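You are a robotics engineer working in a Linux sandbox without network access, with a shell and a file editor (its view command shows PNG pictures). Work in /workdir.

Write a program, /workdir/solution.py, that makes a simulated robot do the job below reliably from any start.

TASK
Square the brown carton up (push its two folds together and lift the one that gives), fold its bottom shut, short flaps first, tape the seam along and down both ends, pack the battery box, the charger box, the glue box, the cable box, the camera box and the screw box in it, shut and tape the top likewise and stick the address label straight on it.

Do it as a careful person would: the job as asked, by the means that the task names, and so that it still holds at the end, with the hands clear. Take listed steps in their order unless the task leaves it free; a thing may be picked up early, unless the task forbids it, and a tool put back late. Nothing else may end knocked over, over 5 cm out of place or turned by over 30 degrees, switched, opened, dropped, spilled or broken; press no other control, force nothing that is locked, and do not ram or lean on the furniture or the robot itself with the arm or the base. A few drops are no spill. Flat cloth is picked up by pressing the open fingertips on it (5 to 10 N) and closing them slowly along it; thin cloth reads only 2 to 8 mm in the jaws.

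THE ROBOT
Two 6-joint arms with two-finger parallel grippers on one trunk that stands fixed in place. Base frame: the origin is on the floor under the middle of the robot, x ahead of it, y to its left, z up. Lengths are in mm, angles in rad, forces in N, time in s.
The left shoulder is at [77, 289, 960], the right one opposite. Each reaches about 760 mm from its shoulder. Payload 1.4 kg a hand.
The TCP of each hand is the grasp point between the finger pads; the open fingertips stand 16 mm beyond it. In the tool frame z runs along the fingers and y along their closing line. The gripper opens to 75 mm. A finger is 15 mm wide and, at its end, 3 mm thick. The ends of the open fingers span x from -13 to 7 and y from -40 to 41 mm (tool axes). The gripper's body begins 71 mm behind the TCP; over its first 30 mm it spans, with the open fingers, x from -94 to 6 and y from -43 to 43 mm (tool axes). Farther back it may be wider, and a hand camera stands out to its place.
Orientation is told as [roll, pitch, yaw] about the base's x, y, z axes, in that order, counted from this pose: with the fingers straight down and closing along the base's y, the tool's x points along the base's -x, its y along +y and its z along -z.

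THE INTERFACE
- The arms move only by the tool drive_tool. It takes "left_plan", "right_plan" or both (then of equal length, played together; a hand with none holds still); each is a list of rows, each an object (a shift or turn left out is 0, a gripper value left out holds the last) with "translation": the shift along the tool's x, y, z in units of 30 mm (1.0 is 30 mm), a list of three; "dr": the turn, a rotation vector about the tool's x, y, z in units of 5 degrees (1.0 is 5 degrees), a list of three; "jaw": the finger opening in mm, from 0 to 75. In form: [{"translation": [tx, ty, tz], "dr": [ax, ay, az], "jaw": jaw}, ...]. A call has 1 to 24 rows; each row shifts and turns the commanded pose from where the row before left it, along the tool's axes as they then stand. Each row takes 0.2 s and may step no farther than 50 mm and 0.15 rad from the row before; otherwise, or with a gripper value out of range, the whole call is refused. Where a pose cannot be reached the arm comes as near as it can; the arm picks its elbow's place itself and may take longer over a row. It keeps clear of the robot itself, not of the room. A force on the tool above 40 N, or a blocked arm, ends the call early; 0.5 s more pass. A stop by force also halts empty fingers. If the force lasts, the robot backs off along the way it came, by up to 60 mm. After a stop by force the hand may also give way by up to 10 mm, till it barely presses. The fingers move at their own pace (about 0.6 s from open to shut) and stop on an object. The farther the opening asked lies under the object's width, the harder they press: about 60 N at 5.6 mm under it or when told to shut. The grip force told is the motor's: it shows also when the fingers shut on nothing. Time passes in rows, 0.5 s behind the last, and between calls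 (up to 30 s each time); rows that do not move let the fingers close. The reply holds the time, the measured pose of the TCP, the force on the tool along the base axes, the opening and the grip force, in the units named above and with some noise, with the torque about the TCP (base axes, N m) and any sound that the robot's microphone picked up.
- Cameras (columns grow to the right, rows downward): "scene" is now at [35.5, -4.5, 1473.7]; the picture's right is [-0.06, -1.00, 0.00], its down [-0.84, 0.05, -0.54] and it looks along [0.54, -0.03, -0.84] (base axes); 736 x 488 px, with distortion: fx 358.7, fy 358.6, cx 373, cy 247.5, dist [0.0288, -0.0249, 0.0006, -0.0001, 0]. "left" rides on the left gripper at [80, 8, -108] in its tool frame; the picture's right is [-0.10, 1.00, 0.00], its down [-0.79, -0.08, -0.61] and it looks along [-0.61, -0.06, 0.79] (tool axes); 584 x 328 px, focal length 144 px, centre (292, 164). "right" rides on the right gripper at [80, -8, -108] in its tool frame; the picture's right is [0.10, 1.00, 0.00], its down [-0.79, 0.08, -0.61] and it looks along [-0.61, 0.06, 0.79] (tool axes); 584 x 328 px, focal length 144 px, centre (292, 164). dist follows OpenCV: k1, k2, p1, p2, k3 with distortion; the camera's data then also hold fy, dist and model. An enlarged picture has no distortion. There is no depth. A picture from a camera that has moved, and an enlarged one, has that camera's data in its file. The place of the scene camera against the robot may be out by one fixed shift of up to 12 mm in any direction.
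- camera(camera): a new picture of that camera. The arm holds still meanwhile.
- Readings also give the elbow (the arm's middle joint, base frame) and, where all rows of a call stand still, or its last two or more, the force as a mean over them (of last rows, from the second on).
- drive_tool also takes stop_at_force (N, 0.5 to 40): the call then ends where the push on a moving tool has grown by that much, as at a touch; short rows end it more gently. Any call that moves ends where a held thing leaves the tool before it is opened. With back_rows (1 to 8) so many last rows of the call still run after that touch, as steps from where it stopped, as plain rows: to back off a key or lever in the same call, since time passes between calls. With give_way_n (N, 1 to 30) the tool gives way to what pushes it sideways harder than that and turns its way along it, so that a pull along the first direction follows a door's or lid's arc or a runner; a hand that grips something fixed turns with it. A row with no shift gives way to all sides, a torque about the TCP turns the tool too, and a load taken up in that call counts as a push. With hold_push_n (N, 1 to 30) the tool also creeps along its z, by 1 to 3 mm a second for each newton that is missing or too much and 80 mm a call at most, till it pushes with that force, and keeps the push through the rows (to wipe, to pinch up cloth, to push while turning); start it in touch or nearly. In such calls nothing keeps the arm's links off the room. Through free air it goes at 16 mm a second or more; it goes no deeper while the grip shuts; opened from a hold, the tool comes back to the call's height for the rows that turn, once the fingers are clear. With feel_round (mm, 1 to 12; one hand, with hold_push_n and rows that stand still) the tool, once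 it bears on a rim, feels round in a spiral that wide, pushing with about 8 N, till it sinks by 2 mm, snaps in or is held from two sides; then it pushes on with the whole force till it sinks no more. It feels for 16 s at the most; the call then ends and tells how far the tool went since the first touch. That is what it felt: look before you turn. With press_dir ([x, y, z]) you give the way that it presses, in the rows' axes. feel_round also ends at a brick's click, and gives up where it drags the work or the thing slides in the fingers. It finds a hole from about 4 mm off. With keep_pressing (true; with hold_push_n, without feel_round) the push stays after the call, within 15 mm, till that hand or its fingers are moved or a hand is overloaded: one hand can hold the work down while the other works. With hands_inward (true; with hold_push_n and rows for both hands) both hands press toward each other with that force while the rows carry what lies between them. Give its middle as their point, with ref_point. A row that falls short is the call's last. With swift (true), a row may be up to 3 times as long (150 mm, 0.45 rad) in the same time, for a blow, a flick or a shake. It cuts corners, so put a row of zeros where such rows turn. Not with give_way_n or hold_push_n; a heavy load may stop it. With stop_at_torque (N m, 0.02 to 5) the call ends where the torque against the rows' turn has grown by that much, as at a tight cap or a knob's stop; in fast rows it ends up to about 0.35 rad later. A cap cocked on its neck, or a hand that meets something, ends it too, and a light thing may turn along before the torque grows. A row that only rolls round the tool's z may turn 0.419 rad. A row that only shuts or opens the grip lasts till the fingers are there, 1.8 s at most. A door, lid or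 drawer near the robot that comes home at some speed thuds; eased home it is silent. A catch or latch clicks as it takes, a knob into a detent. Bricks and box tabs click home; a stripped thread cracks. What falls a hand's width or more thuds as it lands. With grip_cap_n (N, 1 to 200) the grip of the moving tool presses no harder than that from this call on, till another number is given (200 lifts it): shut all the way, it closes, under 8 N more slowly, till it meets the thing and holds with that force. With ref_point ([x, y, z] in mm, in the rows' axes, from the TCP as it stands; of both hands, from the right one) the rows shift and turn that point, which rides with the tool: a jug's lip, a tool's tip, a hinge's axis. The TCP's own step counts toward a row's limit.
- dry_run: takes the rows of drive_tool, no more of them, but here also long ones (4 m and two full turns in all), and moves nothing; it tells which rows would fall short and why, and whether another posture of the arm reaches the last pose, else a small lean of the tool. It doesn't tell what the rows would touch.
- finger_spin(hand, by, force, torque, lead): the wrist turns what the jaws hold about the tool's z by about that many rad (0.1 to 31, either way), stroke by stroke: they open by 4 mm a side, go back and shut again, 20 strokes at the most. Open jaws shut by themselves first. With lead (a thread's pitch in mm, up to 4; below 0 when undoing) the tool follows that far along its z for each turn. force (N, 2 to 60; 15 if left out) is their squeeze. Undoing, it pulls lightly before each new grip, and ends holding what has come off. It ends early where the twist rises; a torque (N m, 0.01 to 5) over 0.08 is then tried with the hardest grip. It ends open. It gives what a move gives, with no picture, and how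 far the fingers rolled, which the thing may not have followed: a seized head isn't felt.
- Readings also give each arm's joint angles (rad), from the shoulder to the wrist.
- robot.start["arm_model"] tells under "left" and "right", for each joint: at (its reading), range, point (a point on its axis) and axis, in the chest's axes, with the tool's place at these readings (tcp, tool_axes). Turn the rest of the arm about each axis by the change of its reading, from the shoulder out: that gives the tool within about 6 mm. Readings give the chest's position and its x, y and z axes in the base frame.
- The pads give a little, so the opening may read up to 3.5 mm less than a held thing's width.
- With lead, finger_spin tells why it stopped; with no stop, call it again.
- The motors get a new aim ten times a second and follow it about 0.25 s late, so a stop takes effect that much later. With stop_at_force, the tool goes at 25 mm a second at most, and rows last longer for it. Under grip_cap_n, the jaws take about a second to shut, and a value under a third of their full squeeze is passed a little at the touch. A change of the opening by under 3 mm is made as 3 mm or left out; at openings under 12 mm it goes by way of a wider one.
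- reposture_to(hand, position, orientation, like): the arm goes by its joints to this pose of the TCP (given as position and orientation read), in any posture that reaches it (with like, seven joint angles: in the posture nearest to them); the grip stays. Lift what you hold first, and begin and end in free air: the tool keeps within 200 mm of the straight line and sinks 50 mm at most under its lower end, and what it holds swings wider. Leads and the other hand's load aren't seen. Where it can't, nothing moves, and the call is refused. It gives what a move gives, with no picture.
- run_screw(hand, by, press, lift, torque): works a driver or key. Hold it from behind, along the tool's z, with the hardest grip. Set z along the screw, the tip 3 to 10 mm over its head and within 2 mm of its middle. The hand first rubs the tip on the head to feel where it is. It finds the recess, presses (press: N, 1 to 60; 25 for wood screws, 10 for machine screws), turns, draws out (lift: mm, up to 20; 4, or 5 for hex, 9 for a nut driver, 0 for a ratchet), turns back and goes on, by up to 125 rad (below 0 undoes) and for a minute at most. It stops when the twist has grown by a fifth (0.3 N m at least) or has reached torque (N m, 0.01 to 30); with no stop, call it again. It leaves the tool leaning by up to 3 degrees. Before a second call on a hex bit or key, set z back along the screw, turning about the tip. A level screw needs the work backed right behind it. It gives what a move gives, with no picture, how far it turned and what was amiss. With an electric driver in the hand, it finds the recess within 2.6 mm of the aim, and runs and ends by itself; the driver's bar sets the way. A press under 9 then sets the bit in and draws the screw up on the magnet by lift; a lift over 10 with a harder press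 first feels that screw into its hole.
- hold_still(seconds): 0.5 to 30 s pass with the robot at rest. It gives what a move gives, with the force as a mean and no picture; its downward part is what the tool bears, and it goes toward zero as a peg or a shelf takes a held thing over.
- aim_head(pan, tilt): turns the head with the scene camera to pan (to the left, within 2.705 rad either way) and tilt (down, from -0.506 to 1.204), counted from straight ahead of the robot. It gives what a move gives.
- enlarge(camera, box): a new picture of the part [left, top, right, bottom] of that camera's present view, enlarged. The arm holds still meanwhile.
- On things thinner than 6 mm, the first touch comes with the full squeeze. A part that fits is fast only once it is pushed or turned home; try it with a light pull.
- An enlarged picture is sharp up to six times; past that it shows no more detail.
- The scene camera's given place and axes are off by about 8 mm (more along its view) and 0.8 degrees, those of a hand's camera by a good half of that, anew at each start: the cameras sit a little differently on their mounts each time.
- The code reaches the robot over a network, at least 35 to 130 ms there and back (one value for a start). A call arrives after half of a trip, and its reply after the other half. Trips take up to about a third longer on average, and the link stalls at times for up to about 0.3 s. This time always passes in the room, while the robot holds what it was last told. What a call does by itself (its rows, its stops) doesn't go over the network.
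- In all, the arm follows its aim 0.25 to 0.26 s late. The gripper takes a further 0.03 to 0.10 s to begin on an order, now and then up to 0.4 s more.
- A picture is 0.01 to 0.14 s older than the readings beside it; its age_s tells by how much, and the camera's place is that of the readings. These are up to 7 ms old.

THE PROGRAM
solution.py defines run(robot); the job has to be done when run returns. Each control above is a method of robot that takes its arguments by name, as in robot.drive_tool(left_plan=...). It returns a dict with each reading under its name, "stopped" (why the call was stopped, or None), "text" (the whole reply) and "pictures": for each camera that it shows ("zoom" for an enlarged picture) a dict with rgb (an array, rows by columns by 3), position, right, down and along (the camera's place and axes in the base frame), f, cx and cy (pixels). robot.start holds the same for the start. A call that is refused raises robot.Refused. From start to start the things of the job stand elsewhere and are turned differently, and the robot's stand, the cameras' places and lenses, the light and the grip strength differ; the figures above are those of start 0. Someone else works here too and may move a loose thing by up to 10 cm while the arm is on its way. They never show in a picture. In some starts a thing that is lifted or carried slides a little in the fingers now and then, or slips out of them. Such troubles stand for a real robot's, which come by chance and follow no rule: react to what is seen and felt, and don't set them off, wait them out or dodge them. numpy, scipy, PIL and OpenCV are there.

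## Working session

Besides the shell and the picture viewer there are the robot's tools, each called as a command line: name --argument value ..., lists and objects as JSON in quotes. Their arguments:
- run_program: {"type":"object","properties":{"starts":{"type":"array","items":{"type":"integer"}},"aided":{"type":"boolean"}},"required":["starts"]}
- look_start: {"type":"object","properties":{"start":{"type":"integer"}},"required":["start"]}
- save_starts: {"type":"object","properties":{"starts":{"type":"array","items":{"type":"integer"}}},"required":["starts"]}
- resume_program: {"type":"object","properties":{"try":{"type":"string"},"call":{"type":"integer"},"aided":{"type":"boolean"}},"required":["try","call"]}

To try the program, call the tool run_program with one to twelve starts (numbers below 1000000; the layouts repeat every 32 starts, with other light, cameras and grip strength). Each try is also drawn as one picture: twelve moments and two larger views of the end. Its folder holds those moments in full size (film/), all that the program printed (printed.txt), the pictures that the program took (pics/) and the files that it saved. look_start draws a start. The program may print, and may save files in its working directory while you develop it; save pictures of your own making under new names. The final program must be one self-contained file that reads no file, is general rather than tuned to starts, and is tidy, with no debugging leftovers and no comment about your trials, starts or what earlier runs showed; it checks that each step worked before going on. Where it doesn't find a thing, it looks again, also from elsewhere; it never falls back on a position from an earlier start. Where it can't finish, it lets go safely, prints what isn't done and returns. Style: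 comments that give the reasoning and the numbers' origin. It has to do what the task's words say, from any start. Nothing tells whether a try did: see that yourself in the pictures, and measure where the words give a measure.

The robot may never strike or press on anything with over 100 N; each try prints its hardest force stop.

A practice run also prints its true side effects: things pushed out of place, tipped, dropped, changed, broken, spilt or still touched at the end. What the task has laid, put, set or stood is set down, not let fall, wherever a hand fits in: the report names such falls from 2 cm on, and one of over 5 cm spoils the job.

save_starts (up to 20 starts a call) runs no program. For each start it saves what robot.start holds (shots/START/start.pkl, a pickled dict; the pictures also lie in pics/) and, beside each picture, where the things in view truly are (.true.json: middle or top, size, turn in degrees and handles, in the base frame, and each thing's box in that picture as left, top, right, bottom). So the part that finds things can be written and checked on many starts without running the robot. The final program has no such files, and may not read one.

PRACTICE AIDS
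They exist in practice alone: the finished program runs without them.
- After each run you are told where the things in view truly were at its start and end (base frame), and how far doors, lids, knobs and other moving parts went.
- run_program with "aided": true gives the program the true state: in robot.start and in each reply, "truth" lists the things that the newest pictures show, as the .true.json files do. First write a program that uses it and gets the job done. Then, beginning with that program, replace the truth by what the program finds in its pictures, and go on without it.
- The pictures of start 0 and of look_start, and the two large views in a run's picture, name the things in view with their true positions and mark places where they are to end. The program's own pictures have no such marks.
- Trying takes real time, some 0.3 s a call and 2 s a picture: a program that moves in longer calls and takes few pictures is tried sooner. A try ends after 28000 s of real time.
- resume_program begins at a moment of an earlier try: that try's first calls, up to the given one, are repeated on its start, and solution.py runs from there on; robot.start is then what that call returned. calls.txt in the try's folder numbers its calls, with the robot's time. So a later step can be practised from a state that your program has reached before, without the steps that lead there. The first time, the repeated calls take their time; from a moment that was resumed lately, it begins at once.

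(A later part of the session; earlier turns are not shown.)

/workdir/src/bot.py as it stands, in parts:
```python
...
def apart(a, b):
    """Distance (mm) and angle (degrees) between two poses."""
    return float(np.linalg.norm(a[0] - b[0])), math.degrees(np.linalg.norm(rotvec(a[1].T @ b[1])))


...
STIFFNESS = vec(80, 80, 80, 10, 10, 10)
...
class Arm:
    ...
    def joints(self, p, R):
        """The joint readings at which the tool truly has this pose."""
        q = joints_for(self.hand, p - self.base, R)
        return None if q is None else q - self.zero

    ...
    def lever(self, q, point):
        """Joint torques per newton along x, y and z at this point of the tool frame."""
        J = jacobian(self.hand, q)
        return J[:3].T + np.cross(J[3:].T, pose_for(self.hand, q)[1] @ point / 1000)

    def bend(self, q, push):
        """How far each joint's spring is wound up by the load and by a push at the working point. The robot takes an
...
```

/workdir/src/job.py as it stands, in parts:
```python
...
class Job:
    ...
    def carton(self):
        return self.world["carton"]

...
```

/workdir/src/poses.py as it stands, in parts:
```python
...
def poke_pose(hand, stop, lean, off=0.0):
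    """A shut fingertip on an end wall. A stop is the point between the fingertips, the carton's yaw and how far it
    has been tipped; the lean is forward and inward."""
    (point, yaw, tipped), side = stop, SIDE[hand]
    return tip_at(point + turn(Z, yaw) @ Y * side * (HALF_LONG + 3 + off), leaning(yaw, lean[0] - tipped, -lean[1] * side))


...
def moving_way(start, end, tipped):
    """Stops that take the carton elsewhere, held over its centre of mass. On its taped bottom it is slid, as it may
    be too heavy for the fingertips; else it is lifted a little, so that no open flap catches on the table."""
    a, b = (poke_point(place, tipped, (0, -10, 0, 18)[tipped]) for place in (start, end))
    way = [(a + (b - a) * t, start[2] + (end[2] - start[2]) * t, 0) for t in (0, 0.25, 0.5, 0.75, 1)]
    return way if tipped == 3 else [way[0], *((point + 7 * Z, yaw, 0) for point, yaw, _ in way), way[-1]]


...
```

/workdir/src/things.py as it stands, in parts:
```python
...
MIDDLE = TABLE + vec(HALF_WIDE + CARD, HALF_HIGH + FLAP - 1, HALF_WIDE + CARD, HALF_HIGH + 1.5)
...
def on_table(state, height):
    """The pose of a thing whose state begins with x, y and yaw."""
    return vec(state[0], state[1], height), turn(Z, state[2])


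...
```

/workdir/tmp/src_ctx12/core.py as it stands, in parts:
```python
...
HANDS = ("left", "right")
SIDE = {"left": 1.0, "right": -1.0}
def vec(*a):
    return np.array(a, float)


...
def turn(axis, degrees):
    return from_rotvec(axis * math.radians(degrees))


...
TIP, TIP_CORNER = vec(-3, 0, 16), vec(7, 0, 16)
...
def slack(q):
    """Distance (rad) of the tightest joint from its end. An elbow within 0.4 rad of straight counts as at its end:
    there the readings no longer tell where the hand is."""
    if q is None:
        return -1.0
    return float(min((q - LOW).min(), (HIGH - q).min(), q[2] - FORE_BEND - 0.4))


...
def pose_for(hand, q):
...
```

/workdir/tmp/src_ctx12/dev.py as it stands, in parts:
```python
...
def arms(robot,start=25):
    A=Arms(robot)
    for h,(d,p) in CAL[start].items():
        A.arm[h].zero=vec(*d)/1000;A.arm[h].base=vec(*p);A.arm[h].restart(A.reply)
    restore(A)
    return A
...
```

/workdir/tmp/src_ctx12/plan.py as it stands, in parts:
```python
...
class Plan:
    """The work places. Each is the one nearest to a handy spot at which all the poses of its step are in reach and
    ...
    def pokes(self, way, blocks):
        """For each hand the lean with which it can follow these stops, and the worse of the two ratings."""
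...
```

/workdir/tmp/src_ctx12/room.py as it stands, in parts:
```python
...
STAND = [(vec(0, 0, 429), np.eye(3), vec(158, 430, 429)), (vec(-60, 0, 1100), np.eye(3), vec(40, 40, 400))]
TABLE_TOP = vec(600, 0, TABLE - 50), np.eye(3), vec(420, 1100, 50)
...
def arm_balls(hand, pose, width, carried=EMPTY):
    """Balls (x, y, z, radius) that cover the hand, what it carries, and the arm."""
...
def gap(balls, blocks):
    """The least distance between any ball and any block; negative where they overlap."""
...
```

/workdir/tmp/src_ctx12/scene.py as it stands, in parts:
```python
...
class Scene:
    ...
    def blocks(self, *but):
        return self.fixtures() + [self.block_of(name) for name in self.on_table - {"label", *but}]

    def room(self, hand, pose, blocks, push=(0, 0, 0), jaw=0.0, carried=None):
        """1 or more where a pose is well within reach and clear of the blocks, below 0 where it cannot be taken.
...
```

run_program --starts '[1,3,4,5,6,7]' --aided true

```text
start 1: the program ran to its end; ended at 1386 s after 781 calls; force stops 0; side effects: none; picture: runs/080_start1/film.png
truly, at the start (base frame, mm): brown carton middle [491.0, -140.0, 742.0], turned -61.0 degrees; battery box middle [402.0, 78.0, 749.0], turned 52.0 degrees; brown carton inside top [452.0, -162.0, 828.0], turned -61.0 degrees; charger box middle [456.0, 178.0, 757.0], turned 19.0 degrees; glue box middle [615.0, 360.0, 753.0], turned -123.0 degrees; cable box middle [556.0, 81.0, 752.0], turned 32.0 degrees; camera box middle [611.0, 178.0, 751.0], turned -4.0 degrees; screw box middle [400.0, 266.0, 750.0], turned 7.0 degrees; address label middle [737.0, 103.0, 815.0], turned -84.0 degrees; brown carton left bottom flap middle [395.0, -153.0, 749.0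], turned to 0.0 degrees (shut 90.0, open 0.0); brown carton front bottom flap middle [408.0, -185.0, 742.0], turned to 0.0 degrees (shut 90.0, open 0.0); brown carton left wall middle [474.0, -109.0, 749.0], turned to 2.0 degrees (shut 90.0, open 0.0); brown carton back bottom flap middle [490.0, -334.0, 752.0], turned to 0.0 degrees (shut 90.0, open 0.0); brown carton left top flap middle [552.0, -66.0, 749.0], turned to 0.0 degrees (shut 90.0, open 0.0); brown carton front top flap middle [573.0, -95.0, 742.0], turned to 0.0 degrees (shut 90.0, open 0.0); brown carton back wall middle [573.0, -289.0, 752.0], turned to 178.0 degrees (shut 90.0, open 0.0)
truly, at the end (base frame, mm): brown carton middle [497.0, -40.0, 792.0], turned -44.0 degrees; address label middle [413.0, -141.0, 845.0], turned -135.0 degrees
truly, parts that move: brown carton left bottom flap turns from 90 (shut) to 0 (open) degrees: 0 at the start, -0.6 to 151.3 on the way, 89.7 at the end; brown carton front bottom flap turns from 90 (shut) to 0 (open) degrees: 0 at the start, -0.1 to 90.3 on the way, 90 at the end; brown carton left wall turns from 90 (shut) to 0 (open) degrees: 2 at the start, 2 to 94 on the way, 89.4 at the end; brown carton back bottom flap turns from 90 (shut) to 0 (open) degrees: 0 at the start, 0 to 90.3 on the way, 90 at the end; brown carton left top flap turns from 90 (shut) to 0 (open) degrees: 0 at the start, -0.1 to 153.8 on the way, 90.9 at the end; brown carton front top flap turns from 90 (shut) to 0 (open) degrees: 0 at the start, -0.1 to 90.3 on the way, 90.3 at the end; brown carton back wall turns from 90 (shut) to 0 (open) degrees: 178 at the start, 45 to 178 on the way, 90.6 at the end; brown carton back top flap turns from 90 (shut) to 0 (open) degrees: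 0 at the start, 0 to 90.4 on the way, 90.2 at the end
The parcel is packed, taped and labelled.

start 3: the program ran to its end; ended at 694 s after 389 calls; force stops 0; side effects: none; picture: runs/080_start3/film.png
truly, at the start (base frame, mm): brown carton middle [395.0, -235.0, 742.0], turned -99.0 degrees; battery box middle [333.0, 6.0, 749.0], turned 125.0 degrees; brown carton inside top [351.0, -228.0, 828.0], turned -99.0 degrees; charger box middle [369.0, 258.0, 757.0], turned -5.0 degrees; glue box middle [356.0, 138.0, 753.0], turned 102.0 degrees; cable box middle [473.0, -13.0, 752.0], turned 27.0 degrees; camera box middle [446.0, 67.0, 751.0], turned 4.0 degrees; screw box middle [578.0, 196.0, 750.0], turned 90.0 degrees; address label middle [645.0, 44.0, 815.0], turned -113.0 degrees; brown carton left bottom flap middle [312.0, -186.0, 749.0], turned to 0.0 degrees (shut 90.0, open 0.0); brown carton left wall middle [401.0, -201.0, 749.0], turned to 2.0 degrees (shut 90.0, open 0.0); brown carton front bottom flap middle [303.0, -220.0, 742.0], turned to 0.0 degrees (shut 90.0, open 0.0); brown carton left top flap middle [490.0, -216.0, 749.0], turned to 0.0 degrees (shut 90.0, open 0.0); brown carton front top flap middle [488.0, -251.0, 742.0], turned to 0.0 degrees (shut 90.0, open 0.0); brown carton back bottom flap middle [275.0, -388.0, 752.0], turned to 0.0 degrees (shut 90.0, open 0.0); brown carton back wall middle [368.0, -403.0, 752.0], turned to 178.0 degrees (shut 90.0, open 0.0)
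truly, at the end (base frame, mm): brown carton middle [385.0, -168.0, 876.0], turned -45.0 degrees; battery box middle [281.0, 202.0, 749.0], turned 89.0 degrees; brown carton inside top [446.0, -107.0, 921.0], turned -45.0 degrees; charger box middle [369.0, 258.0, 757.0], turned -5.0 degrees; glue box middle [286.0, 323.0, 753.0], turned 89.0 degrees; cable box middle [457.0, 333.0, 752.0], turned 180.0 degrees; camera box middle [361.0, 350.0, 751.0], turned 0.0 degrees; screw box middle [578.0, 196.0, 750.0], turned 90.0 degrees; address label middle [645.0, 44.0, 815.0], turned -113.0 degrees; red tape gun middle [467.0, -667.0, 769.0], turned 20.0 degrees
truly, parts that move: brown carton left bottom flap turns from 90 (shut) to 0 (open) degrees: 0 at the start, 0 to 155.9 on the way, 92.1 at the end; brown carton left wall turns from 90 (shut) to 0 (open) degrees: 2 at the start, 2 to 93 on the way, 91.9 at the end; brown carton front bottom flap turns from 90 (shut) to 0 (open) degrees: 0 at the start, -1.9 to 90.3 on the way, 90.2 at the end; brown carton left top flap turns from 90 (shut) to 0 (open) degrees: 0 at the start, 0 to 0 on the way, 0 at the end; brown carton front top flap turns from 90 (shut) to 0 (open) degrees: 0 at the start, -0.1 to 2.1 on the way, 0.2 at the end; brown carton back bottom flap turns from 90 (shut) to 0 (open) degrees: 0 at the start, -2.4 to 90.4 on the way, 90.3 at the end; brown carton back wall turns from 90 (shut) to 0 (open) degrees: 178 at the start, 45 to 178 on the way, 88.1 at the end; brown carton back top flap turns from 90 (shut) to 0 (open) degrees: 0 at the start, 0 to 0.3 on the way, 0.3 at the end
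stand it upright: the hands cannot get at the carton's ends
stand it upright: the hands cannot get at the carton's ends
stand it upright: the hands cannot get at the carton's ends
stand it upright: the hands cannot get at the carton's ends
Not done: stand it upright; pack the battery box; pack the charger box; pack the glue box; pack the cable box; pack the camera box; pack the screw box; fold the top flaps; tape the top; stick the label on

start 4: the program ran to its end; ended at 1068 s after 598 calls; force stops 0; side effects: none; picture: runs/080_start4/film.png
truly, at the start (base frame, mm): battery box middle [385.0, -65.0, 749.0], turned 2.0 degrees; brown carton inside top [484.0, -221.0, 828.0], turned -90.0 degrees; charger box middle [469.0, -19.0, 757.0], turned 85.0 degrees; glue box middle [373.0, 155.0, 753.0], turned 14.0 degrees; cable box middle [545.0, -24.0, 752.0], turned 69.0 degrees; camera box middle [480.0, 163.0, 751.0], turned -36.0 degrees; screw box middle [622.0, 127.0, 750.0], turned 40.0 degrees; address label middle [665.0, 0.0, 815.0], turned -90.0 degrees; brown carton front bottom flap middle [435.0, -221.0, 742.0], turned to 0.0 degrees (shut 90.0, open 0.0); brown carton left bottom flap middle [439.0, -186.0, 749.0], turned to 0.0 degrees (shut 90.0, open 0.0); brown carton back bottom flap middle [435.0, -391.0, 752.0], turned to 0.0 degrees (shut 90.0, open 0.0); brown carton left wall middle [529.0, -186.0, 749.0], turned to 2.0 degrees (shut 90.0, open 0.0); brown carton back wall middle [528.0, -391.0, 752.0], turned to 178.0 degrees (shut 90.0, open 0.0); brown carton left top flap middle [619.0, -186.0, 749.0], turned to 0.0 degrees (shut 90.0, open 0.0); brown carton front top flap middle [623.0, -221.0, 742.0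], turned to 0.0 degrees (shut 90.0, open 0.0); brown carton back top flap middle [622.0, -391.0, 752.0], turned to 0.0 degrees (shut 90.0, open 0.0)
truly, at the end (base frame, mm): brown carton middle [399.0, -134.0, 876.0], turned -40.0 degrees; battery box middle [490.0, 264.0, 749.0], turned -46.0 degrees; brown carton inside top [455.0, -68.0, 921.0], turned -40.0 degrees; charger box middle [319.0, 278.0, 757.0], turned -90.0 degrees; glue box middle [373.0, 155.0, 753.0], turned 14.0 degrees; cable box middle [393.0, 266.0, 752.0], turned 93.0 degrees; camera box middle [480.0, 163.0, 751.0], turned -36.0 degrees; screw box middle [563.0, 191.0, 750.0], turned 91.0 degrees; address label middle [665.0, 0.0, 815.0], turned -90.0 degrees
truly, parts that move: brown carton front bottom flap turns from 90 (shut) to 0 (open) degrees: 0 at the start, -0.1 to 90.3 on the way, 90.2 at the end; brown carton left bottom flap turns from 90 (shut) to 0 (open) degrees: 0 at the start, 0 to 152.7 on the way, 90.2 at the end; brown carton back bottom flap turns from 90 (shut) to 0 (open) degrees: 0 at the start, 0 to 90.3 on the way, 90.3 at the end; brown carton left wall turns from 90 (shut) to 0 (open) degrees: 2 at the start, 2 to 93.9 on the way, 90.6 at the end; brown carton back wall turns from 90 (shut) to 0 (open) degrees: 178 at the start, 45 to 178 on the way, 89.4 at the end; brown carton left top flap turns from 90 (shut) to 0 (open) degrees: 0 at the start, 0 to 0 on the way, 0 at the end; brown carton front top flap turns from 90 (shut) to 0 (open) degrees: 0 at the start, 0 to 2 on the way, 0.8 at the end; brown carton back top flap turns from 90 (shut) to 0 (open) degrees: 0 at the start, 0 to 0 on the way, 0 at the end
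square the carton up: the right fold did not give
square the carton up: the right fold did not give
square the carton up: the right fold did not give
stand it upright: the right hand cannot reach [ 569. -193.  889.]
stand it upright: the right hand cannot reach [ 569. -193.  889.]
stand it upright: the right hand cannot reach [ 569. -193.  889.]
stand it upright: the right hand cannot reach [ 569. -193.  889.]
Not done: stand it upright; pack the battery box; pack the charger box; pack the glue box; pack the cable box; pack the camera box; pack the screw box; fold the top flaps; tape the top; stick the label on

start 5: the program ran to its end; ended at 1498 s after 879 calls; force stops 0; side effects: none; picture: runs/080_start5/film.png
truly, at the start (base frame, mm): brown carton middle [440.0, -255.0, 742.0], turned -90.0 degrees; battery box middle [345.0, -55.0, 749.0], turned 165.0 degrees; brown carton inside top [395.0, -255.0, 828.0], turned -90.0 degrees; charger box middle [329.0, 20.0, 757.0], turned -3.0 degrees; glue box middle [391.0, 116.0, 753.0], turned 82.0 degrees; cable box middle [518.0, -70.0, 752.0], turned -33.0 degrees; camera box middle [508.0, 45.0, 751.0], turned -125.0 degrees; screw box middle [291.0, 178.0, 750.0], turned -126.0 degrees; address label middle [615.0, 0.0, 815.0], turned -90.0 degrees; brown carton front bottom flap middle [346.0, -255.0, 742.0], turned to 0.0 degrees (shut 90.0, open 0.0); brown carton left bottom flap middle [350.0, -220.0, 749.0], turned to 0.0 degrees (shut 90.0, open 0.0); brown carton left wall middle [440.0, -220.0, 749.0], turned to 2.0 degrees (shut 90.0, open 0.0); brown carton back bottom flap middle [346.0, -425.0, 752.0], turned to 0.0 degrees (shut 90.0, open 0.0); brown carton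 back wall middle [440.0, -425.0, 752.0], turned to 178.0 degrees (shut 90.0, open 0.0); brown carton left top flap middle [530.0, -220.0, 749.0], turned to 0.0 degrees (shut 90.0, open 0.0); brown carton front top flap middle [534.0, -255.0, 742.0], turned to 0.0 degrees (shut 90.0, open 0.0)
truly, at the end (base frame, mm): address label middle [615.0, 0.0, 815.0], turned -90.0 degrees; red tape gun middle [293.0, -767.0, 769.0], turned 3.0 degrees
truly, parts that move: brown carton front bottom flap turns from 90 (shut) to 0 (open) degrees: 0 at the start, -0.1 to 90.4 on the way, 90 at the end; brown carton left bottom flap turns from 90 (shut) to 0 (open) degrees: 0 at the start, -2 to 156.4 on the way, 89.7 at the end; brown carton left wall turns from 90 (shut) to 0 (open) degrees: 2 at the start, 2 to 123.5 on the way, 90.9 at the end; brown carton back bottom flap turns from 90 (shut) to 0 (open) degrees: 0 at the start, -1.1 to 90.4 on the way, 90 at the end; brown carton back wall turns from 90 (shut) to 0 (open) degrees: 178 at the start, 45 to 178 on the way, 89.1 at the end; brown carton left top flap turns from 90 (shut) to 0 (open) degrees: 0 at the start, 0 to 152.5 on the way, 90.5 at the end; brown carton front top flap turns from 90 (shut) to 0 (open) degrees: 0 at the start, -0.4 to 90.3 on the way, 90.3 at the end; brown carton back top flap turns from 90 (shut) to 0 (open) degrees: 0 at the start, 0 to 90.3 on the way, 90.2 at the end
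stick the label on: the carton is not where it was
stick the label on: the carton is not where it was
stick the label on: the carton is not where it was
stick the label on: the carton is not where it was
put the tape gun back: the tape gun could not be put back
put the tape gun back: the tape gun could not be put back
put the tape gun back: the tape gun could not be put back
put the tape gun back: the tape gun could not be put back
Not done: stick the label on; put the tape gun back

start 6: the program ran to its end; ended at 1673 s after 963 calls; force stops 0; side effects: none; picture: runs/080_start6/film.png
truly, at the start (base frame, mm): battery box middle [377.0, 176.0, 749.0], turned -175.0 degrees; brown carton inside top [395.0, -55.0, 828.0], turned -90.0 degrees; charger box middle [277.0, 219.0, 757.0], turned 88.0 degrees; glue box middle [316.0, 311.0, 753.0], turned 32.0 degrees; cable box middle [499.0, 123.0, 752.0], turned 109.0 degrees; camera box middle [470.0, 236.0, 751.0], turned 79.0 degrees; screw box middle [525.0, 360.0, 750.0], turned -80.0 degrees; address label middle [615.0, 200.0, 815.0], turned -90.0 degrees; brown carton front bottom flap middle [346.0, -55.0, 742.0], turned to 0.0 degrees (shut 90.0, open 0.0); brown carton left bottom flap middle [350.0, -20.0, 749.0], turned to 0.0 degrees (shut 90.0, open 0.0); brown carton back bottom flap middle [346.0, -225.0, 752.0], turned to 0.0 degrees (shut 90.0, open 0.0); brown carton left wall middle [440.0, -20.0, 749.0], turned to 2.0 degrees (shut 90.0, open 0.0); brown carton back wall middle [440.0, -225.0, 752.0], turned to 178.0 degrees (shut 90.0, open 0.0); brown carton left top flap middle [530.0, -20.0, 749.0], turned to 0.0 degrees (shut 90.0, open 0.0); brown carton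 back top flap middle [534.0, -225.0, 752.0], turned to 0.0 degrees (shut 90.0, open 0.0); label feeder middle [641.0, 200.0, 777.0], turned -90.0 degrees
truly, at the end (base frame, mm): brown carton middle [506.0, -9.0, 792.0], turned -42.0 degrees; address label middle [425.0, -107.0, 845.0], turned -132.0 degrees; red tape gun middle [450.0, -524.0, 769.0], turned 4.0 degrees
truly, parts that move: brown carton front bottom flap turns from 90 (shut) to 0 (open) degrees: 0 at the start, -2.5 to 90.5 on the way, 90 at the end; brown carton left bottom flap turns from 90 (shut) to 0 (open) degrees: 0 at the start, -0.1 to 161.7 on the way, 89.7 at the end; brown carton back bottom flap turns from 90 (shut) to 0 (open) degrees: 0 at the start, -3 to 90.4 on the way, 90 at the end; brown carton left wall turns from 90 (shut) to 0 (open) degrees: 2 at the start, 2 to 92.9 on the way, 91.6 at the end; brown carton back wall turns from 90 (shut) to 0 (open) degrees: 178 at the start, 45 to 178 on the way, 88.4 at the end; brown carton left top flap turns from 90 (shut) to 0 (open) degrees: 0 at the start, 0 to 154 on the way, 90.9 at the end; brown carton back top flap turns from 90 (shut) to 0 (open) degrees: 0 at the start, 0 to 90.3 on the way, 90.1 at the end; brown carton front top flap turns from 90 (shut) to 0 (open) degrees: 0 at the start, -0.5 to 90.3 on the way, 90.2 at the end
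square the carton up: the right fold did not give
square the carton up: the right fold did not give
tape the bottom: the tape does not run along the seam and down both ends
pack the glue box: the fingers did not close on the glue
tape the top: a move was cut short (stopped in row 4 (left hand): the arm was blocked (hand on something outside); the commanded pose is now the measured one)
tape the top: a move was cut short (stopped in row 7 (right hand): the held thing left the tool; the commanded pose is now the measured one)
the gun has slipped out
The parcel is packed, taped and labelled.

start 7: the program ran to its end; ended at 679 s after 377 calls; force stops 0; side effects: none; picture: runs/080_start7/film.png
truly, at the start (base frame, mm): brown carton middle [470.0, -71.0, 742.0], turned -88.0 degrees; battery box middle [548.0, 251.0, 749.0], turned 145.0 degrees; brown carton inside top [426.0, -72.0, 828.0], turned -88.0 degrees; charger box middle [555.0, 368.0, 757.0], turned 29.0 degrees; glue box middle [422.0, 217.0, 753.0], turned 10.0 degrees; cable box middle [505.0, 136.0, 752.0], turned 14.0 degrees; camera box middle [673.0, 345.0, 751.0], turned 42.0 degrees; screw box middle [409.0, 397.0, 750.0], turned 131.0 degrees; address label middle [756.0, 189.0, 815.0], turned -84.0 degrees; brown carton left bottom flap middle [379.0, -39.0, 749.0], turned to 0.0 degrees (shut 90.0, open 0.0); brown carton front bottom flap middle [376.0, -74.0, 742.0], turned to 0.0 degrees (shut 90.0, open 0.0); brown carton left wall middle [469.0, -36.0, 749.0], turned to 2.0 degrees (shut 90.0, open 0.0); brown carton back bottom flap middle [383.0, -244.0, 752.0], turned to 0.0 degrees (shut 90.0, open 0.0); brown carton left top flap middle [559.0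, -32.0, 749.0], turned to 0.0 degrees (shut 90.0, open 0.0); brown carton back wall middle [476.0, -240.0, 752.0], turned to 178.0 degrees (shut 90.0, open 0.0); brown carton back top flap middle [570.0, -237.0, 752.0], turned to 0.0 degrees (shut 90.0, open 0.0)
truly, at the end (base frame, mm): brown carton middle [382.0, -144.0, 876.0], turned -39.0 degrees; battery box middle [548.0, 251.0, 749.0], turned 145.0 degrees; brown carton inside top [436.0, -76.0, 921.0], turned -39.0 degrees; charger box middle [384.0, 318.0, 769.0], turned 2.0 degrees; glue box middle [422.0, 217.0, 753.0], turned 10.0 degrees; cable box middle [448.0, 454.0, 752.0], turned -45.0 degrees; camera box middle [486.0, 349.0, 751.0], turned -179.0 degrees; screw box middle [439.0, 303.0, 750.0], turned 127.0 degrees; address label middle [756.0, 189.0, 815.0], turned -84.0 degrees
truly, parts that move: brown carton left bottom flap turns from 90 (shut) to 0 (open) degrees: 0 at the start, 0 to 151.8 on the way, 90 at the end; brown carton front bottom flap turns from 90 (shut) to 0 (open) degrees: 0 at the start, -0.2 to 90.3 on the way, 90.2 at the end; brown carton left wall turns from 90 (shut) to 0 (open) degrees: 2 at the start, 2 to 93 on the way, 88.1 at the end; brown carton back bottom flap turns from 90 (shut) to 0 (open) degrees: 0 at the start, 0 to 90.3 on the way, 90.3 at the end; brown carton left top flap turns from 90 (shut) to 0 (open) degrees: 0 at the start, -0.3 to 1 on the way, 0.8 at the end; brown carton back wall turns from 90 (shut) to 0 (open) degrees: 178 at the start, 45 to 178 on the way, 91.9 at the end; brown carton back top flap turns from 90 (shut) to 0 (open) degrees: 0 at the start, 0 to 0.3 on the way, 0.3 at the end; brown carton front top flap turns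 from 90 (shut) to 0 (open) degrees: 0 at the start, -0.2 to 1.4 on the way, 0.6 at the end
stand it upright: the hands cannot get at the carton's ends
stand it upright: the hands cannot get at the carton's ends
stand it upright: the hands cannot get at the carton's ends
stand it upright: the hands cannot get at the carton's ends
Not done: stand it upright; pack the battery box; pack the charger box; pack the glue box; pack the cable box; pack the camera box; pack the screw box; fold the top flaps; tape the top; stick the label on
```

```bash
cd /workdir; for s in 3 4 7; do echo == $s; grep PLAN runs/080_start$s/log.txt | cut -c1-150; sed -n '/===== tape the bottom/,/===== put the/p' runs/080_start$s/log.txt | grep 'FIT carton\|TAPE\|EXC.*carry\|=====' | cut -c1-175 | awk 'NR<=11'; done
```

```text
== 3
[ 42   78] PLAN [370. -35.   0.] [ 430. -105.   44.] [370. -35.   0.] [ 455. -220.   -8.] table [ 234. -943.  854.  389.] board [ 717.  -335.5   -1.6]
[258  481] ===== tape the bottom
[259  481]  FIT carton 0.98 [259] [372.4 -37.2  -4.9  91.2  87.2  52.7  80.3  51.9  -0.7   1.2  -0.1  -0.1   1. ] | true inside [383.0, -42.0, 921.0] -95.0 
[263  490]   FIT carton 0.77 [262, 263] [371.3 -34.3  -5.1  90.8  87.2  52.7  80.3  51.9  -0.7   1.2  -0.1  -0.1   1. ] | true inside [383.0, -42.0, 921.0] -95.0 lb=92 lw=91 f
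[279  516]  FIT carton 0.93 [279] [ 432.8 -107.1   43.9   92.    87.2   53.6   76.5   51.9    0.1    1.2   -0.1    0.3    1. ] | true inside [443.0, -113.0, 921.0] -47.0 
[287  527]  FIT carton 0.93 [287] [ 432.9 -107.2   43.9   92.    87.2   53.7   76.3   52.     0.1   -2.7   -0.1    0.3    1. ] | true inside [443.0, -113.0, 921.0] -47.0 
[292  545]    FIT carton 0.92 [292] [ 433.  -107.2   43.9   92.    87.2   53.7   76.3   52.     0.1   -2.7   -0.1    0.3    1. ] | true inside [443.0, -113.0, 921.0] -47.0 lb=
[346  641]  FIT carton 0.94 [346] [ 436.6 -100.7   45.6   91.9   90.    89.8   90.    89.8   -0.2   -2.6   -0.1    0.3    1. ] | true inside [446.0, -107.0, 921.0] -45.0 
[350  650]  TAPE True [19. 18. 18. 17. 18. 16. 17. 16. 15. 19. 16. 15. 16.]
[350  650] ===== stand it upright
[351  650] FIT carton 0.92 [351] [ 436.4 -100.8   45.7   91.9   90.    84.7   89.6   89.7   -0.2   -2.6   -0.1    0.4    1. ] | true inside [446.0, -107.0, 921.0] -45.0 
[351  650]  EXC carry Failed("the hands cannot get at the carton's ends")
== 4
[ 42   76] PLAN [400. -50.   0.] [450. -75.  47.] [400. -50.   0.] [ 455. -100.    8.] table [  282. -1000.   902.   323.] board [ 774. -379.    0.]
[435  796] ===== tape the bottom
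[436  796]  FIT carton 0.99 [436] [402.3 -60.5  -5.4  92.   86.4  53.1  82.4  52.9  -0.    0.5   0.7   1.2   1. ] | true inside [411.0, -57.0, 921.0] -95.0 
[440  805]   FIT carton 0.76 [439, 440] [399.6 -59.6  -4.7  92.2  86.4  53.1  82.4  52.9  -0.    0.5   0.7   1.2   1. ] | true inside [411.0, -57.0, 921.0] -95.0 fb=53 lb=90 l
[456  830]  FIT carton 1.00 [456] [450.  -74.9  47.6  90.9  86.4  53.2  82.1  52.    0.4  -2.4  -0.1   0.8   1. ] | true inside [460.0, -72.0, 921.0] -42.0 
[488  868]  FIT carton 1.00 [488] [450.1 -74.9  47.6  90.9  86.4  53.1  81.8  52.    0.5  -2.5   0.5   0.8   1. ] | true inside [460.0, -72.0, 921.0] -42.0 
[493  886]    FIT carton 0.91 [493] [450.2 -74.8  47.7  90.9  86.4  53.1  81.8  52.    0.5  -2.5   0.5   0.8   1. ] | true inside [460.0, -72.0, 921.0] -42.0 fb=53 lb=90 bb=53
[548  979]  FIT carton 0.91 [548] [446.6 -71.   49.3  90.5  90.   88.1  90.1  88.9   0.   -2.5   0.5   0.9   1. ] | true inside [455.0, -68.0, 921.0] -40.0 
[552  989]  TAPE True [20. 18. 18. 18. 18. 17. 18. 18. 16. 17. 16. 17. 17.]
[552  989] ===== stand it upright
[553  989] FIT carton 0.91 [553] [446.5 -70.9  49.3  90.5  90.   87.3  90.1  88.1   0.1  -2.3   0.5   0.9   1. ] | true inside [455.0, -68.0, 921.0] -40.0 
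[554  994]  EXC carry Failed('the right hand cannot reach [ 569. -193.  889.]')
== 7
[ 42   79] PLAN [415.  -5.   0.] [440. -85.  47.] [415.  -5.   0.] [515. -80.   0.] table [ 348. -811.  968.  524.] board [ 816.  -212.5    8.7]
[249  471] ===== tape the bottom
[250  471]  FIT carton 0.90 [250] [412.1 -13.6  -6.3  91.3  84.7  54.6  87.6  54.3   2.7  -0.5   8.8   2.7   1. ] | true inside [408.0, -8.0, 919.0] -96.0 
[254  479]   FIT carton 0.71 [253, 254] [414.6  -7.2  -6.3  89.3  84.7  54.6  87.6  54.3   2.7  -0.5   8.8   2.7   1. ] | true inside [408.0, -8.0, 919.0] -96.0 lb=90 fb=53 lw
[270  506]  FIT carton 1.00 [270] [437.3 -84.9  48.1  88.   84.7  53.2  87.   52.2   1.2  -1.4   8.8   0.5   1. ] | true inside [434.0, -81.0, 921.0] -42.0 
[278  516]  FIT carton 1.00 [278] [437.3 -84.9  48.1  88.   84.7  53.3  86.5  52.1   1.2  -1.4   8.8   0.4   1. ] | true inside [434.0, -81.0, 921.0] -42.0 
[283  534]    FIT carton 0.92 [283] [437.6 -84.9  48.1  88.   84.7  53.3  86.5  52.1   1.2  -1.4   8.8   0.4   1. ] | true inside [434.0, -81.0, 921.0] -42.0 lb=90 fb=53 lw=88
[337  630]  FIT carton 0.93 [337] [440.  -80.4  51.3  87.9  90.   90.   90.   90.    0.9  -1.    8.8   0.8   1. ] | true inside [436.0, -76.0, 921.0] -39.0 
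[341  640]  TAPE True [19. 18. 17. 17. 15. 14. 13.  9.  6. 14. 14. 16. 15.]
[341  640] ===== stand it upright
[342  640] FIT carton 0.94 [342] [440.  -80.4  51.3  87.9  90.   90.   90.1  87.7   0.9  -1.    8.8   0.9   1. ] | true inside [436.0, -76.0, 921.0] -39.0 
[342  640]  EXC carry Failed("the hands cannot get at the carton's ends")
```

```bash
cd /workdir && cat > tmp/st.py <<'E'
"""exec: load(run, step[, k]) -> job with the recorded state at the start of that step"""
exec(open('/workdir/tmp/v2.py').read())
def load(run, step, k=0):
    rec=pickle.load(open(f'/workdir/runs/{run}/rec.pkl','rb'))
    class R:
        start=pickle.load(open(f'/workdir/shots/0/start.pkl','rb'))
        class Refused(Exception): pass
    job=Job(R); st=[x for x in rec['states'] if x[1]==step][k]
    world, arm, job.scene.on_table, job.scene.feeder, job.scene.grey, job.held, job.packed, job.gun_home, plan = pickle.loads(st[2])
    job.world.update(world); job.plan=Plan.__new__(Plan); vars(job.plan).update(plan or {}, scene=job.scene)
    for h in HANDS: vars(job.arms.arm[h]).update(arm[h])
    job.rec=rec
    return job
def parts(job,hand,pose,blocks,push=(0,0,0),jaw=0):
    arm=job.arms.arm[hand];q=arm.joints(*pose)
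    if slack(q)<0: return f'slack {slack(q):.2f} q {None if q is None else np.round(q,2)}'
    q2=q+arm.bend(q,vec(*push))
    return f'slack {slack(q2):.2f} stand {gap(arm_balls(hand,pose_for(hand,q2),jaw),STAND):.0f} blocks {[round(gap(arm_balls(hand,pose,jaw),[b])) for b in blocks if gap(arm_balls(hand,pose,jaw),[b])<15]}'
E
cat > tmp/a1.py <<'E'
exec(open('/workdir/tmp/st.py').read())
for s in (3,4,7):
    j=load(f'080_start{s}','stand it upright');way=moving_way(j.carton,j.plan.tipping,1);B=j.scene.blocks('carton')
    leans,mark=j.plan.pokes(way,B);print(s,j.carton[:3],leans,mark,'planned',j.plan.pokes(moving_way(j.plan.tipping,j.plan.taping,1),j.plan.fixtures))
    for h in HANDS:
        for stop,off in ((way[0],40),(way[0],0),(way[-1],0)):
            push=turn(Z,stop[1])@Y*-SIDE[h]*(0 if off else 8)
            print('  ',h,off,parts(j,h,poke_pose(h,stop,leans[h],off),B,push))
E
OMP_NUM_THREADS=1 python3 -W ignore tmp/a1.py; sed -n 60,154p src/core.py | grep -A22 'def slack'
```

```text
3 [ 436.6 -100.7   45.6] {'left': (40, 42), 'right': (65, 36)} -2.072468737230722 planned ({'left': (40, 42), 'right': (65, 36)}, 1.0657038152760978)
   left 40 slack 0.61 stand 43 blocks []
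   left 0 slack 0.66 stand 52 blocks []
   left 0 slack 0.55 stand 52 blocks []
   right 40 slack -0.21 q [-0.1  1.3  0.4  1.6  0.4 -1.4]
   right 0 slack 0.25 stand 52 blocks []
   right 0 slack 0.24 stand 52 blocks []
4 [446.6 -71.   49.3] {'left': (40, 42), 'right': (65, 36)} -0.5085604512955577 planned ({'left': (40, 42), 'right': (65, 36)}, 1.329198702777672)
   left 40 slack 0.59 stand 30 blocks []
   left 0 slack 0.73 stand 52 blocks []
   left 0 slack 0.70 stand 52 blocks []
   right 40 slack -0.05 q [-0.1  1.2  0.6  1.4  0.3 -1.4]
   right 0 slack 0.23 stand 52 blocks []
   right 0 slack 0.24 stand 52 blocks []
7 [440.  -80.4  51.3] {'left': (40, 42), 'right': (65, 42)} -4.039694612763545 planned ({'left': (40, 42), 'right': (65, 36)}, 1.1453356288245742)
   left 40 slack 0.61 stand 20 blocks []
   left 0 slack 0.64 stand 52 blocks []
   left 0 slack 0.74 stand 52 blocks []
   right 40 slack -0.40 q [-0.1  1.3  0.9 -1.7 -0.4  1.4]
   right 0 slack -0.42 q [-0.   1.2  1.2 -2.  -0.3  1.5]
   right 0 slack 0.37 stand 52 blocks []
def slack(q):
    """Distance (rad) of the tightest joint from its end. An elbow within 0.4 rad of straight counts as at its end:
    there the readings no longer tell where the hand is."""
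    if q is None:
        return -1.0
    return float(min((q - LOW).min(), (HIGH - q).min(), q[2] - FORE_BEND - 0.4))


def reach(hand, p, R):
    return slack(joints_for(hand, p, R))


def pose_for(hand, q):
    s = -SIDE[hand]
    A = from_rotvec(s * q[0] * Z)
    pitch = q[1] + q[2] - math.pi / 2 + q[3]
    fore = q[1] + q[2] - FORE_BEND
    w = vec(20 + UPPER * math.sin(q[1]) + FORE * math.sin(fore) + WRIST_LINK * math.cos(pitch), 0,
            UPPER * math.cos(q[1]) + FORE * math.cos(fore) - WRIST_LINK * math.sin(pitch))
    R = A @ from_rotvec(pitch * Y) @ from_rotvec(s * (math.pi / 2 - q[4]) * Z) @ from_rotvec(s * q[5] * X) @ LEVEL
    return vec(60, 300 * SIDE[hand], 960) + A @ w + R @ TCP_FROM_WRIST, R
```

```bash
cd /workdir && cat > tmp/a2.py <<'E'
exec(open('/workdir/tmp/st.py').read())
j=load('080_start7','stand it upright');B=j.scene.blocks('carton')
for tipped in (1,3):
  for pl in (vec(440,-80,51),vec(450,-70,55)):
    way=moving_way(pl,j.plan.tipping,tipped);print('tipped',tipped,pl)
    for inward in (24,30,36,42):
        row=[]
        for f in (40,55,65,75,85):
            m=[j.scene.room('right',poke_pose('right',stop,(f,inward),off),B+[TABLE_TOP],turn(Z,stop[1])@Y*(0 if off else 8)) for stop,off in ((way[0],40),(way[0],22),(way[0],0),(way[-1],0))]
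            row.append(f'{f}:'+'/'.join(f'{min(x,9):.1f}' for x in m))
        pose=poke_pose('right',way[-1],(65,inward),0);a=j.arms.arm['right'];q=a.joints(*pose);b=a.lever(q,TIP)@(8*Y)/STIFFNESS
        cg=gap(arm_balls('right',pose,0)[2:7].tolist() and np.delete(arm_balls('right',pose,0),[0,1,7,8],0),[(*on_table(j.plan.tipping,MIDDLE[tipped]),vec(88,123.6,140))])
        print('  in',inward,' '.join(row),f'lead {apart(pose_for("right",q),pose_for("right",q+b))[0]:.0f} {np.abs(b).max():.2f} wall gap {cg:.0f}')
E
OMP_NUM_THREADS=1 python3 -W ignore tmp/a2.py
```

```text
tipped 1 [440. -80.  51.]
  in 24 40:-2.2/1.0/2.4/4.3 55:4.0/4.3/4.3/4.3 65:3.9/3.9/3.1/3.5 75:2.4/2.6/1.7/2.4 85:1.3/1.4/0.4/-1.0 lead 40 0.13 wall gap -3
  in 30 40:-7.6/-7.6/-0.4/4.3 55:0.1/2.5/3.5/4.3 65:2.9/3.4/2.8/3.5 75:1.9/2.0/1.3/2.4 85:0.4/0.5/-0.3/-1.1 lead 37 0.12 wall gap 5
  in 36 40:-7.2/-7.2/-7.1/4.3 55:-5.3/-5.3/-0.2/4.3 65:-4.8/0.2/1.5/3.5 75:-4.9/0.8/1.5/2.5 85:-1.9/-4.4/0.3/-1.0 lead 34 0.11 wall gap 9
  in 42 40:-10.0/-6.9/-6.8/4.3 55:-5.2/-5.1/-5.0/4.3 65:-4.0/-3.9/-4.4/3.7 75:-2.9/-2.8/-3.7/2.8 85:-2.2/-2.0/-1.8/-0.8 lead 31 0.10 wall gap 12
tipped 1 [450. -70.  55.]
  in 24 40:-10.0/-8.2/-0.4/4.3 55:0.4/2.7/4.3/4.3 65:3.5/3.8/3.1/3.5 75:2.3/2.4/1.6/2.4 85:1.0/1.2/0.1/-1.0 lead 40 0.13 wall gap -3
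  in 30 40:-10.0/-10.0/-7.6/4.3 55:-10.0/-5.6/1.3/4.3 65:-3.6/1.2/2.8/3.5 75:0.7/1.9/1.4/2.4 85:0.4/0.4/-0.3/-1.1 lead 37 0.12 wall gap 5
  in 36 40:-10.0/-10.0/-7.2/4.3 55:-10.0/-5.3/-5.3/4.3 65:-4.0/-4.0/-2.2/3.5 75:-2.7/-4.0/-0.4/2.5 85:-1.6/-1.4/-3.0/-1.0 lead 34 0.11 wall gap 9
  in 42 40:-10.0/-10.0/-6.9/4.3 55:-10.0/-5.2/-5.1/4.3 65:-4.2/-4.1/-4.0/3.7 75:-3.1/-3.0/-2.9/2.8 85:-2.5/-2.3/-2.1/-0.8 lead 31 0.10 wall gap 12
tipped 3 [440. -80.  51.]
  in 24 40:1.4/3.3/4.3/4.3 55:3.8/3.8/3.8/3.8 65:1.7/1.7/1.7/1.7 75:-0.4/-0.4/-0.4/-1.3 85:-2.2/-2.2/-2.2/-5.5 lead 41 0.13 wall gap -3
  in 30 40:-10.0/-0.4/2.3/4.3 55:2.1/3.5/3.5/3.5 65:1.5/1.5/1.5/1.5 75:-0.5/-0.5/-0.5/-1.5 85:-2.3/-2.3/-2.3/-5.5 lead 37 0.12 wall gap 5
  in 36 40:-10.0/-7.2/-2.7/4.3 55:-5.3/-0.4/2.2/3.1 65:-2.2/1.2/1.2/1.2 75:-1.6/-0.6/-0.6/-1.5 85:-2.8/-2.8/-2.3/-5.3 lead 34 0.11 wall gap 9
  in 42 40:-10.0/-6.9/-6.8/4.3 55:-5.2/-5.1/-5.0/2.7 65:-4.0/-3.9/-1.7/0.9 75:-2.9/-3.1/-3.4/-1.3 85:-2.2/-2.0/-1.8/-4.9 lead 31 0.10 wall gap 12
tipped 3 [450. -70.  55.]
  in 24 40:-10.0/-0.6/2.5/4.3 55:2.4/3.8/3.8/3.8 65:1.7/1.7/1.7/1.7 75:-0.4/-0.4/-0.4/-1.3 85:-2.2/-2.2/-2.2/-5.5 lead 41 0.13 wall gap -3
  in 30 40:-10.0/-10.0/-3.2/4.3 55:-10.0/0.2/3.3/3.5 65:-0.2/1.5/1.5/1.5 75:-0.5/-0.5/-0.5/-1.5 85:-2.3/-2.3/-2.3/-5.5 lead 37 0.12 wall gap 5
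  in 36 40:-10.0/-10.0/-10.0/4.3 55:-10.0/-10.0/-5.3/3.1 65:-10.0/-4.2/0.3/1.2 75:-2.9/-4.5/-0.6/-1.5 85:-1.6/-1.7/-3.9/-5.3 lead 34 0.11 wall gap 9
  in 42 40:-10.0/-10.0/-10.0/4.3 55:-10.0/-10.0/-5.1/2.7 65:-10.0/-4.1/-4.0/0.9 75:-3.1/-3.0/-2.9/-1.3 85:-2.5/-2.3/-2.1/-4.9 lead 31 0.10 wall gap 12
```

```bash
cd /workdir && sed -n '/===== stick the label/,$p' runs/080_start5/log.txt | grep -v ' m[0-9]' | cut -c1-165 | sed -n '1,7p;30,48p'; grep -A3 PLAN runs/080_start5/log.txt | cut -c1-150; sed -n '/===== put the tape/,$p' runs/080_start5/log.txt | sed -n '3,22p' | cut -c1-120
```

```text
[727 1266] ===== stick the label on
[727 1266] > stick_label
[727 1266]  > take_label
[728 1266]   FIT carton 0.90 [728] [410.3 -86.4  44.2  91.1  81.8  73.3  88.   90.7  90.   90.   88.5  87.    3. ] | true inside [385.0, -54.0, 748.0] -88.0 
[729 1266]   FIT label 1.00 [729] [607.7   1.3  -0.1 815. ] | true [615.0, 0.0, 815.0] -90.0 tilt 0 @729
[729 1266]   > carry
[733 1278]    FIT carton 0.46 [732, 733] [415.  -87.1  44.   94.7  81.8  73.3  88.   90.7  90.   90.   88.5  87.    3. ] | true inside [385.0, -54.0, 748.0] -88.0 lw
[755 1328]  EXC stick_label Failed('the carton is not where it was')
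[755 1328] > back_off
[758 1333] > stick_label
[758 1333]  > take_label
[761 1342]   FIT carton 0.91 [761] [410.2 -86.4  44.2  91.1  71.4  73.5  88.   90.7  90.   90.   84.7  86.6   3. ] | true inside [385.0, -54.0, 748.0] -88.0 
[762 1342]   FIT label 1.00 [762] [607.7   1.3  -0.1 815. ] | true [615.0, 0.0, 815.0] -90.0 tilt 0 @762
[762 1342]   > carry
[766 1354]    FIT carton 0.47 [765, 766] [414.3 -87.3  44.2  92.7  71.4  73.5  88.   90.7  90.   90.   84.7  86.6   3. ] | true inside [385.0, -54.0, 748.0] -88.0 lw
[766 1354]    EXC carry Failed('the carton is not where it was')
[766 1354]   EXC take_label Failed('the carton is not where it was')
[766 1354]  EXC stick_label Failed('the carton is not where it was')
[766 1354] > back_off
[769 1358] ===== put the tape gun back
[769 1358] > return_gun
[769 1358]  > take gun
[771 1364]   FIT gun 0.49 [771] [ 286.5 -770.8    3.2] | true [293.0, -767.0, 769.0] 3.0 tilt 0 @771
[775 1368]   FIT gun 0.89 [775] [ 281.6 -758.7   -5.8] | true [293.0, -767.0, 769.0] 3.0 tilt 0 @775
[775 1368]  > take gun
[777 1371]   FIT gun 0.26 [777] [ 296.  -765.4   -5. ] | true [293.0, -767.0, 769.0] 3.0 tilt 0 @777
[ 42   76] PLAN [385. -50.   0.] [410. -85.  44.] [385. -50.   0.] [ 425. -260.   -8.] table [  234. -1000.   854.   329.] board [ 729.  -359.5    0. 
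[ 42   76] carton [ 431.9 -253.    -0.1] inside [395.0, -255.0, 828.0] -90.0 fb=0 lb=0 bb=0 
[ 42   76] gun [ 438.5 -720.7    5.1] [449.0, -723.0, 769.0] 5.0 tilt 0 @42
[ 42   76] label [607.5   1.2  -0.1] [615.0, 0.0, 815.0] -90.0 tilt 0 @42
[769 1358]  > take gun
[770 1364]   m24 r:[ 222 -784  801] lag[ 5 -6 11] P[0 0 0] w45 
[771 1364]   FIT gun 0.49 [771] [ 286.5 -770.8    3.2] | true [293.0, -767.0, 769.0] 3.0 tilt 0 @771
[772 1367]   m11 r:[ 150 -542  983] lag[1 0 1] P[0 0 0] w0 
[775 1368]   FIT gun 0.89 [775] [ 281.6 -758.7   -5.8] | true [293.0, -767.0, 769.0] 3.0 tilt 0 @775
[775 1368]  > take gun
[776 1371]   m9 r:[ 219 -768  810] lag[ 2 -2  2] P[0 0 0] w44 
[777 1371]   FIT gun 0.26 [777] [ 296.  -765.4   -5. ] | true [293.0, -767.0, 769.0] 3.0 tilt 0 @777
[778 1374]   m9 r:[ 151 -541  982] lag[ 1 -1  2] P[0 0 0] w0 
[781 1375]   FIT gun 0.90 [781] [ 281.6 -758.2   -6.5] | true [293.0, -767.0, 769.0] 3.0 tilt 0 @781
[781 1375]  > take gun
[782 1378]   m9 r:[ 218 -767  810] lag[ 2 -1  2] P[0 0 0] w44 
[783 1378]   FIT gun 0.27 [783] [ 294.4 -763.3   -6.1] | true [293.0, -767.0, 769.0] 3.0 tilt 0 @783
[784 1381]   m9 r:[ 151 -542  983] lag[1 0 1] P[0 0 0] w0 
[787 1382]   FIT gun 0.90 [787] [ 281.5 -758.    -6.8] | true [293.0, -767.0, 769.0] 3.0 tilt 0 @787
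[787 1382]  > take gun
[788 1385]   m9 r:[ 219 -766  810] lag[ 2 -2  2] P[0 0 0] w44 
[789 1385]   FIT gun 0.26 [789] [ 294.5 -764.4   -5.7] | true [293.0, -767.0, 769.0] 3.0 tilt 0 @789
[790 1388]   m9 r:[ 150 -542  983] lag[ 1 -1  1] P[0 0 0] w0 
[793 1389]   FIT gun 0.90 [793] [ 281.6 -758.1   -6.7] | true [293.0, -767.0, 769.0] 3.0 tilt 0 @793
```

```bash
cd /workdir && cat tmp/rf.py | head -30; python3 tmp/rf.py 080_start5:733 080_start5:771 080_start5:775 080_start5:777 2>&1 | tail -5
```

```text
"""rf.py RUN:CALL ... : redo the recorded fits at those calls with the present code, and draw them"""
exec(open('/workdir/tmp/v2.py').read())
import glob
def rec(run):
    d=glob.glob(f'/workdir/runs/{run}*')[0];return d,pickle.load(open(d+'/rec.pkl','rb'))
def view_of(d,R,n):
    v=View.__new__(View);vars(v).update(R['views'][n]);f=sorted((x for x in glob.glob(f'{d}/pics/*.png') if '/000_' not in x),key=lambda x:int(x.split('/')[-1].split('_')[0]))[list(R['views']).index(n)]
    v.rgb=cv2.imread(f)[:,:,::-1].astype(np.float32);v.balance(R['grey'][v.name]);return v
def drawfit(v,names,w,s=1):
    im=cv2.resize(v.rgb[:,:,::-1].astype(np.uint8),None,fx=s,fy=s,interpolation=cv2.INTER_CUBIC)
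    for n in names:
        if n=='fingers' and v.name=='scene': continue
        sh=v.shape(n,w)
        for p in v.outline(sh,w)[1]:
            if np.isfinite(p).all() and abs(p).max()<5000: cv2.circle(im,(int(p[0]*s),int(p[1]*s)),1,(255,0,255),-1)
        for p in v.edges(sh,w,4)[2]: cv2.circle(im,(int(p[0]*s),int(p[1]*s)),1,(0,255,0),-1)
    return im
def tile(ims,cols=2,W=760):
    ims=[cv2.resize(im,(W,int(im.shape[0]*W/im.shape[1])),interpolation=cv2.INTER_AREA) for im in ims];ims+=[ims[0]*0]*(-len(ims)%cols);rows=[]
    for i in range(0,len(ims),cols):
        H=max(im.shape[0] for im in ims[i:i+cols]);rows.append(np.hstack([np.pad(im,((0,H-im.shape[0]),(0,0),(0,0))) for im in ims[i:i+cols]]))
    cv2.imwrite('/workdir/tmp/t.png',np.vstack(rows))
if __name__=='__main__':
    ims=[]
    for a in sys.argv[1:]:
        run,n=a.split(':');d,R=rec(run)
        _,w,vs,names,free,plays,share,after=[f for f in R['fits'] if f[0]==int(n)][0]
        V=[view_of(d,R,k) for k in vs];sh=fit(w,V,names,free,plays);print(a,names,'%.2f was %.2f'%(sh,share),[w[k] for k in free])
        ims+=[drawfit(v,names,w,2) for v in V]
    tile(ims,2 if len(ims)<5 else 3,760 if len(ims)<5 else 560)
080_start5:733 ['carton'] 0.46 was 0.46 [array([415. , -87.1,  44. ,  94.7,  81.8,  73.3,  88. ,  90.7,  90. ,  90. ,  88.5,  87. ,   3. ])]
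080_start5:771 ['gun'] 0.49 was 0.49 [array([ 286.5, -770.8,    3.2])]
080_start5:775 ['gun'] 0.72 was 0.89 [array([ 281.6, -758.2,   -6.5])]
080_start5:777 ['gun'] 0.26 was 0.26 [array([ 296. , -765.4,   -5. ])]
```

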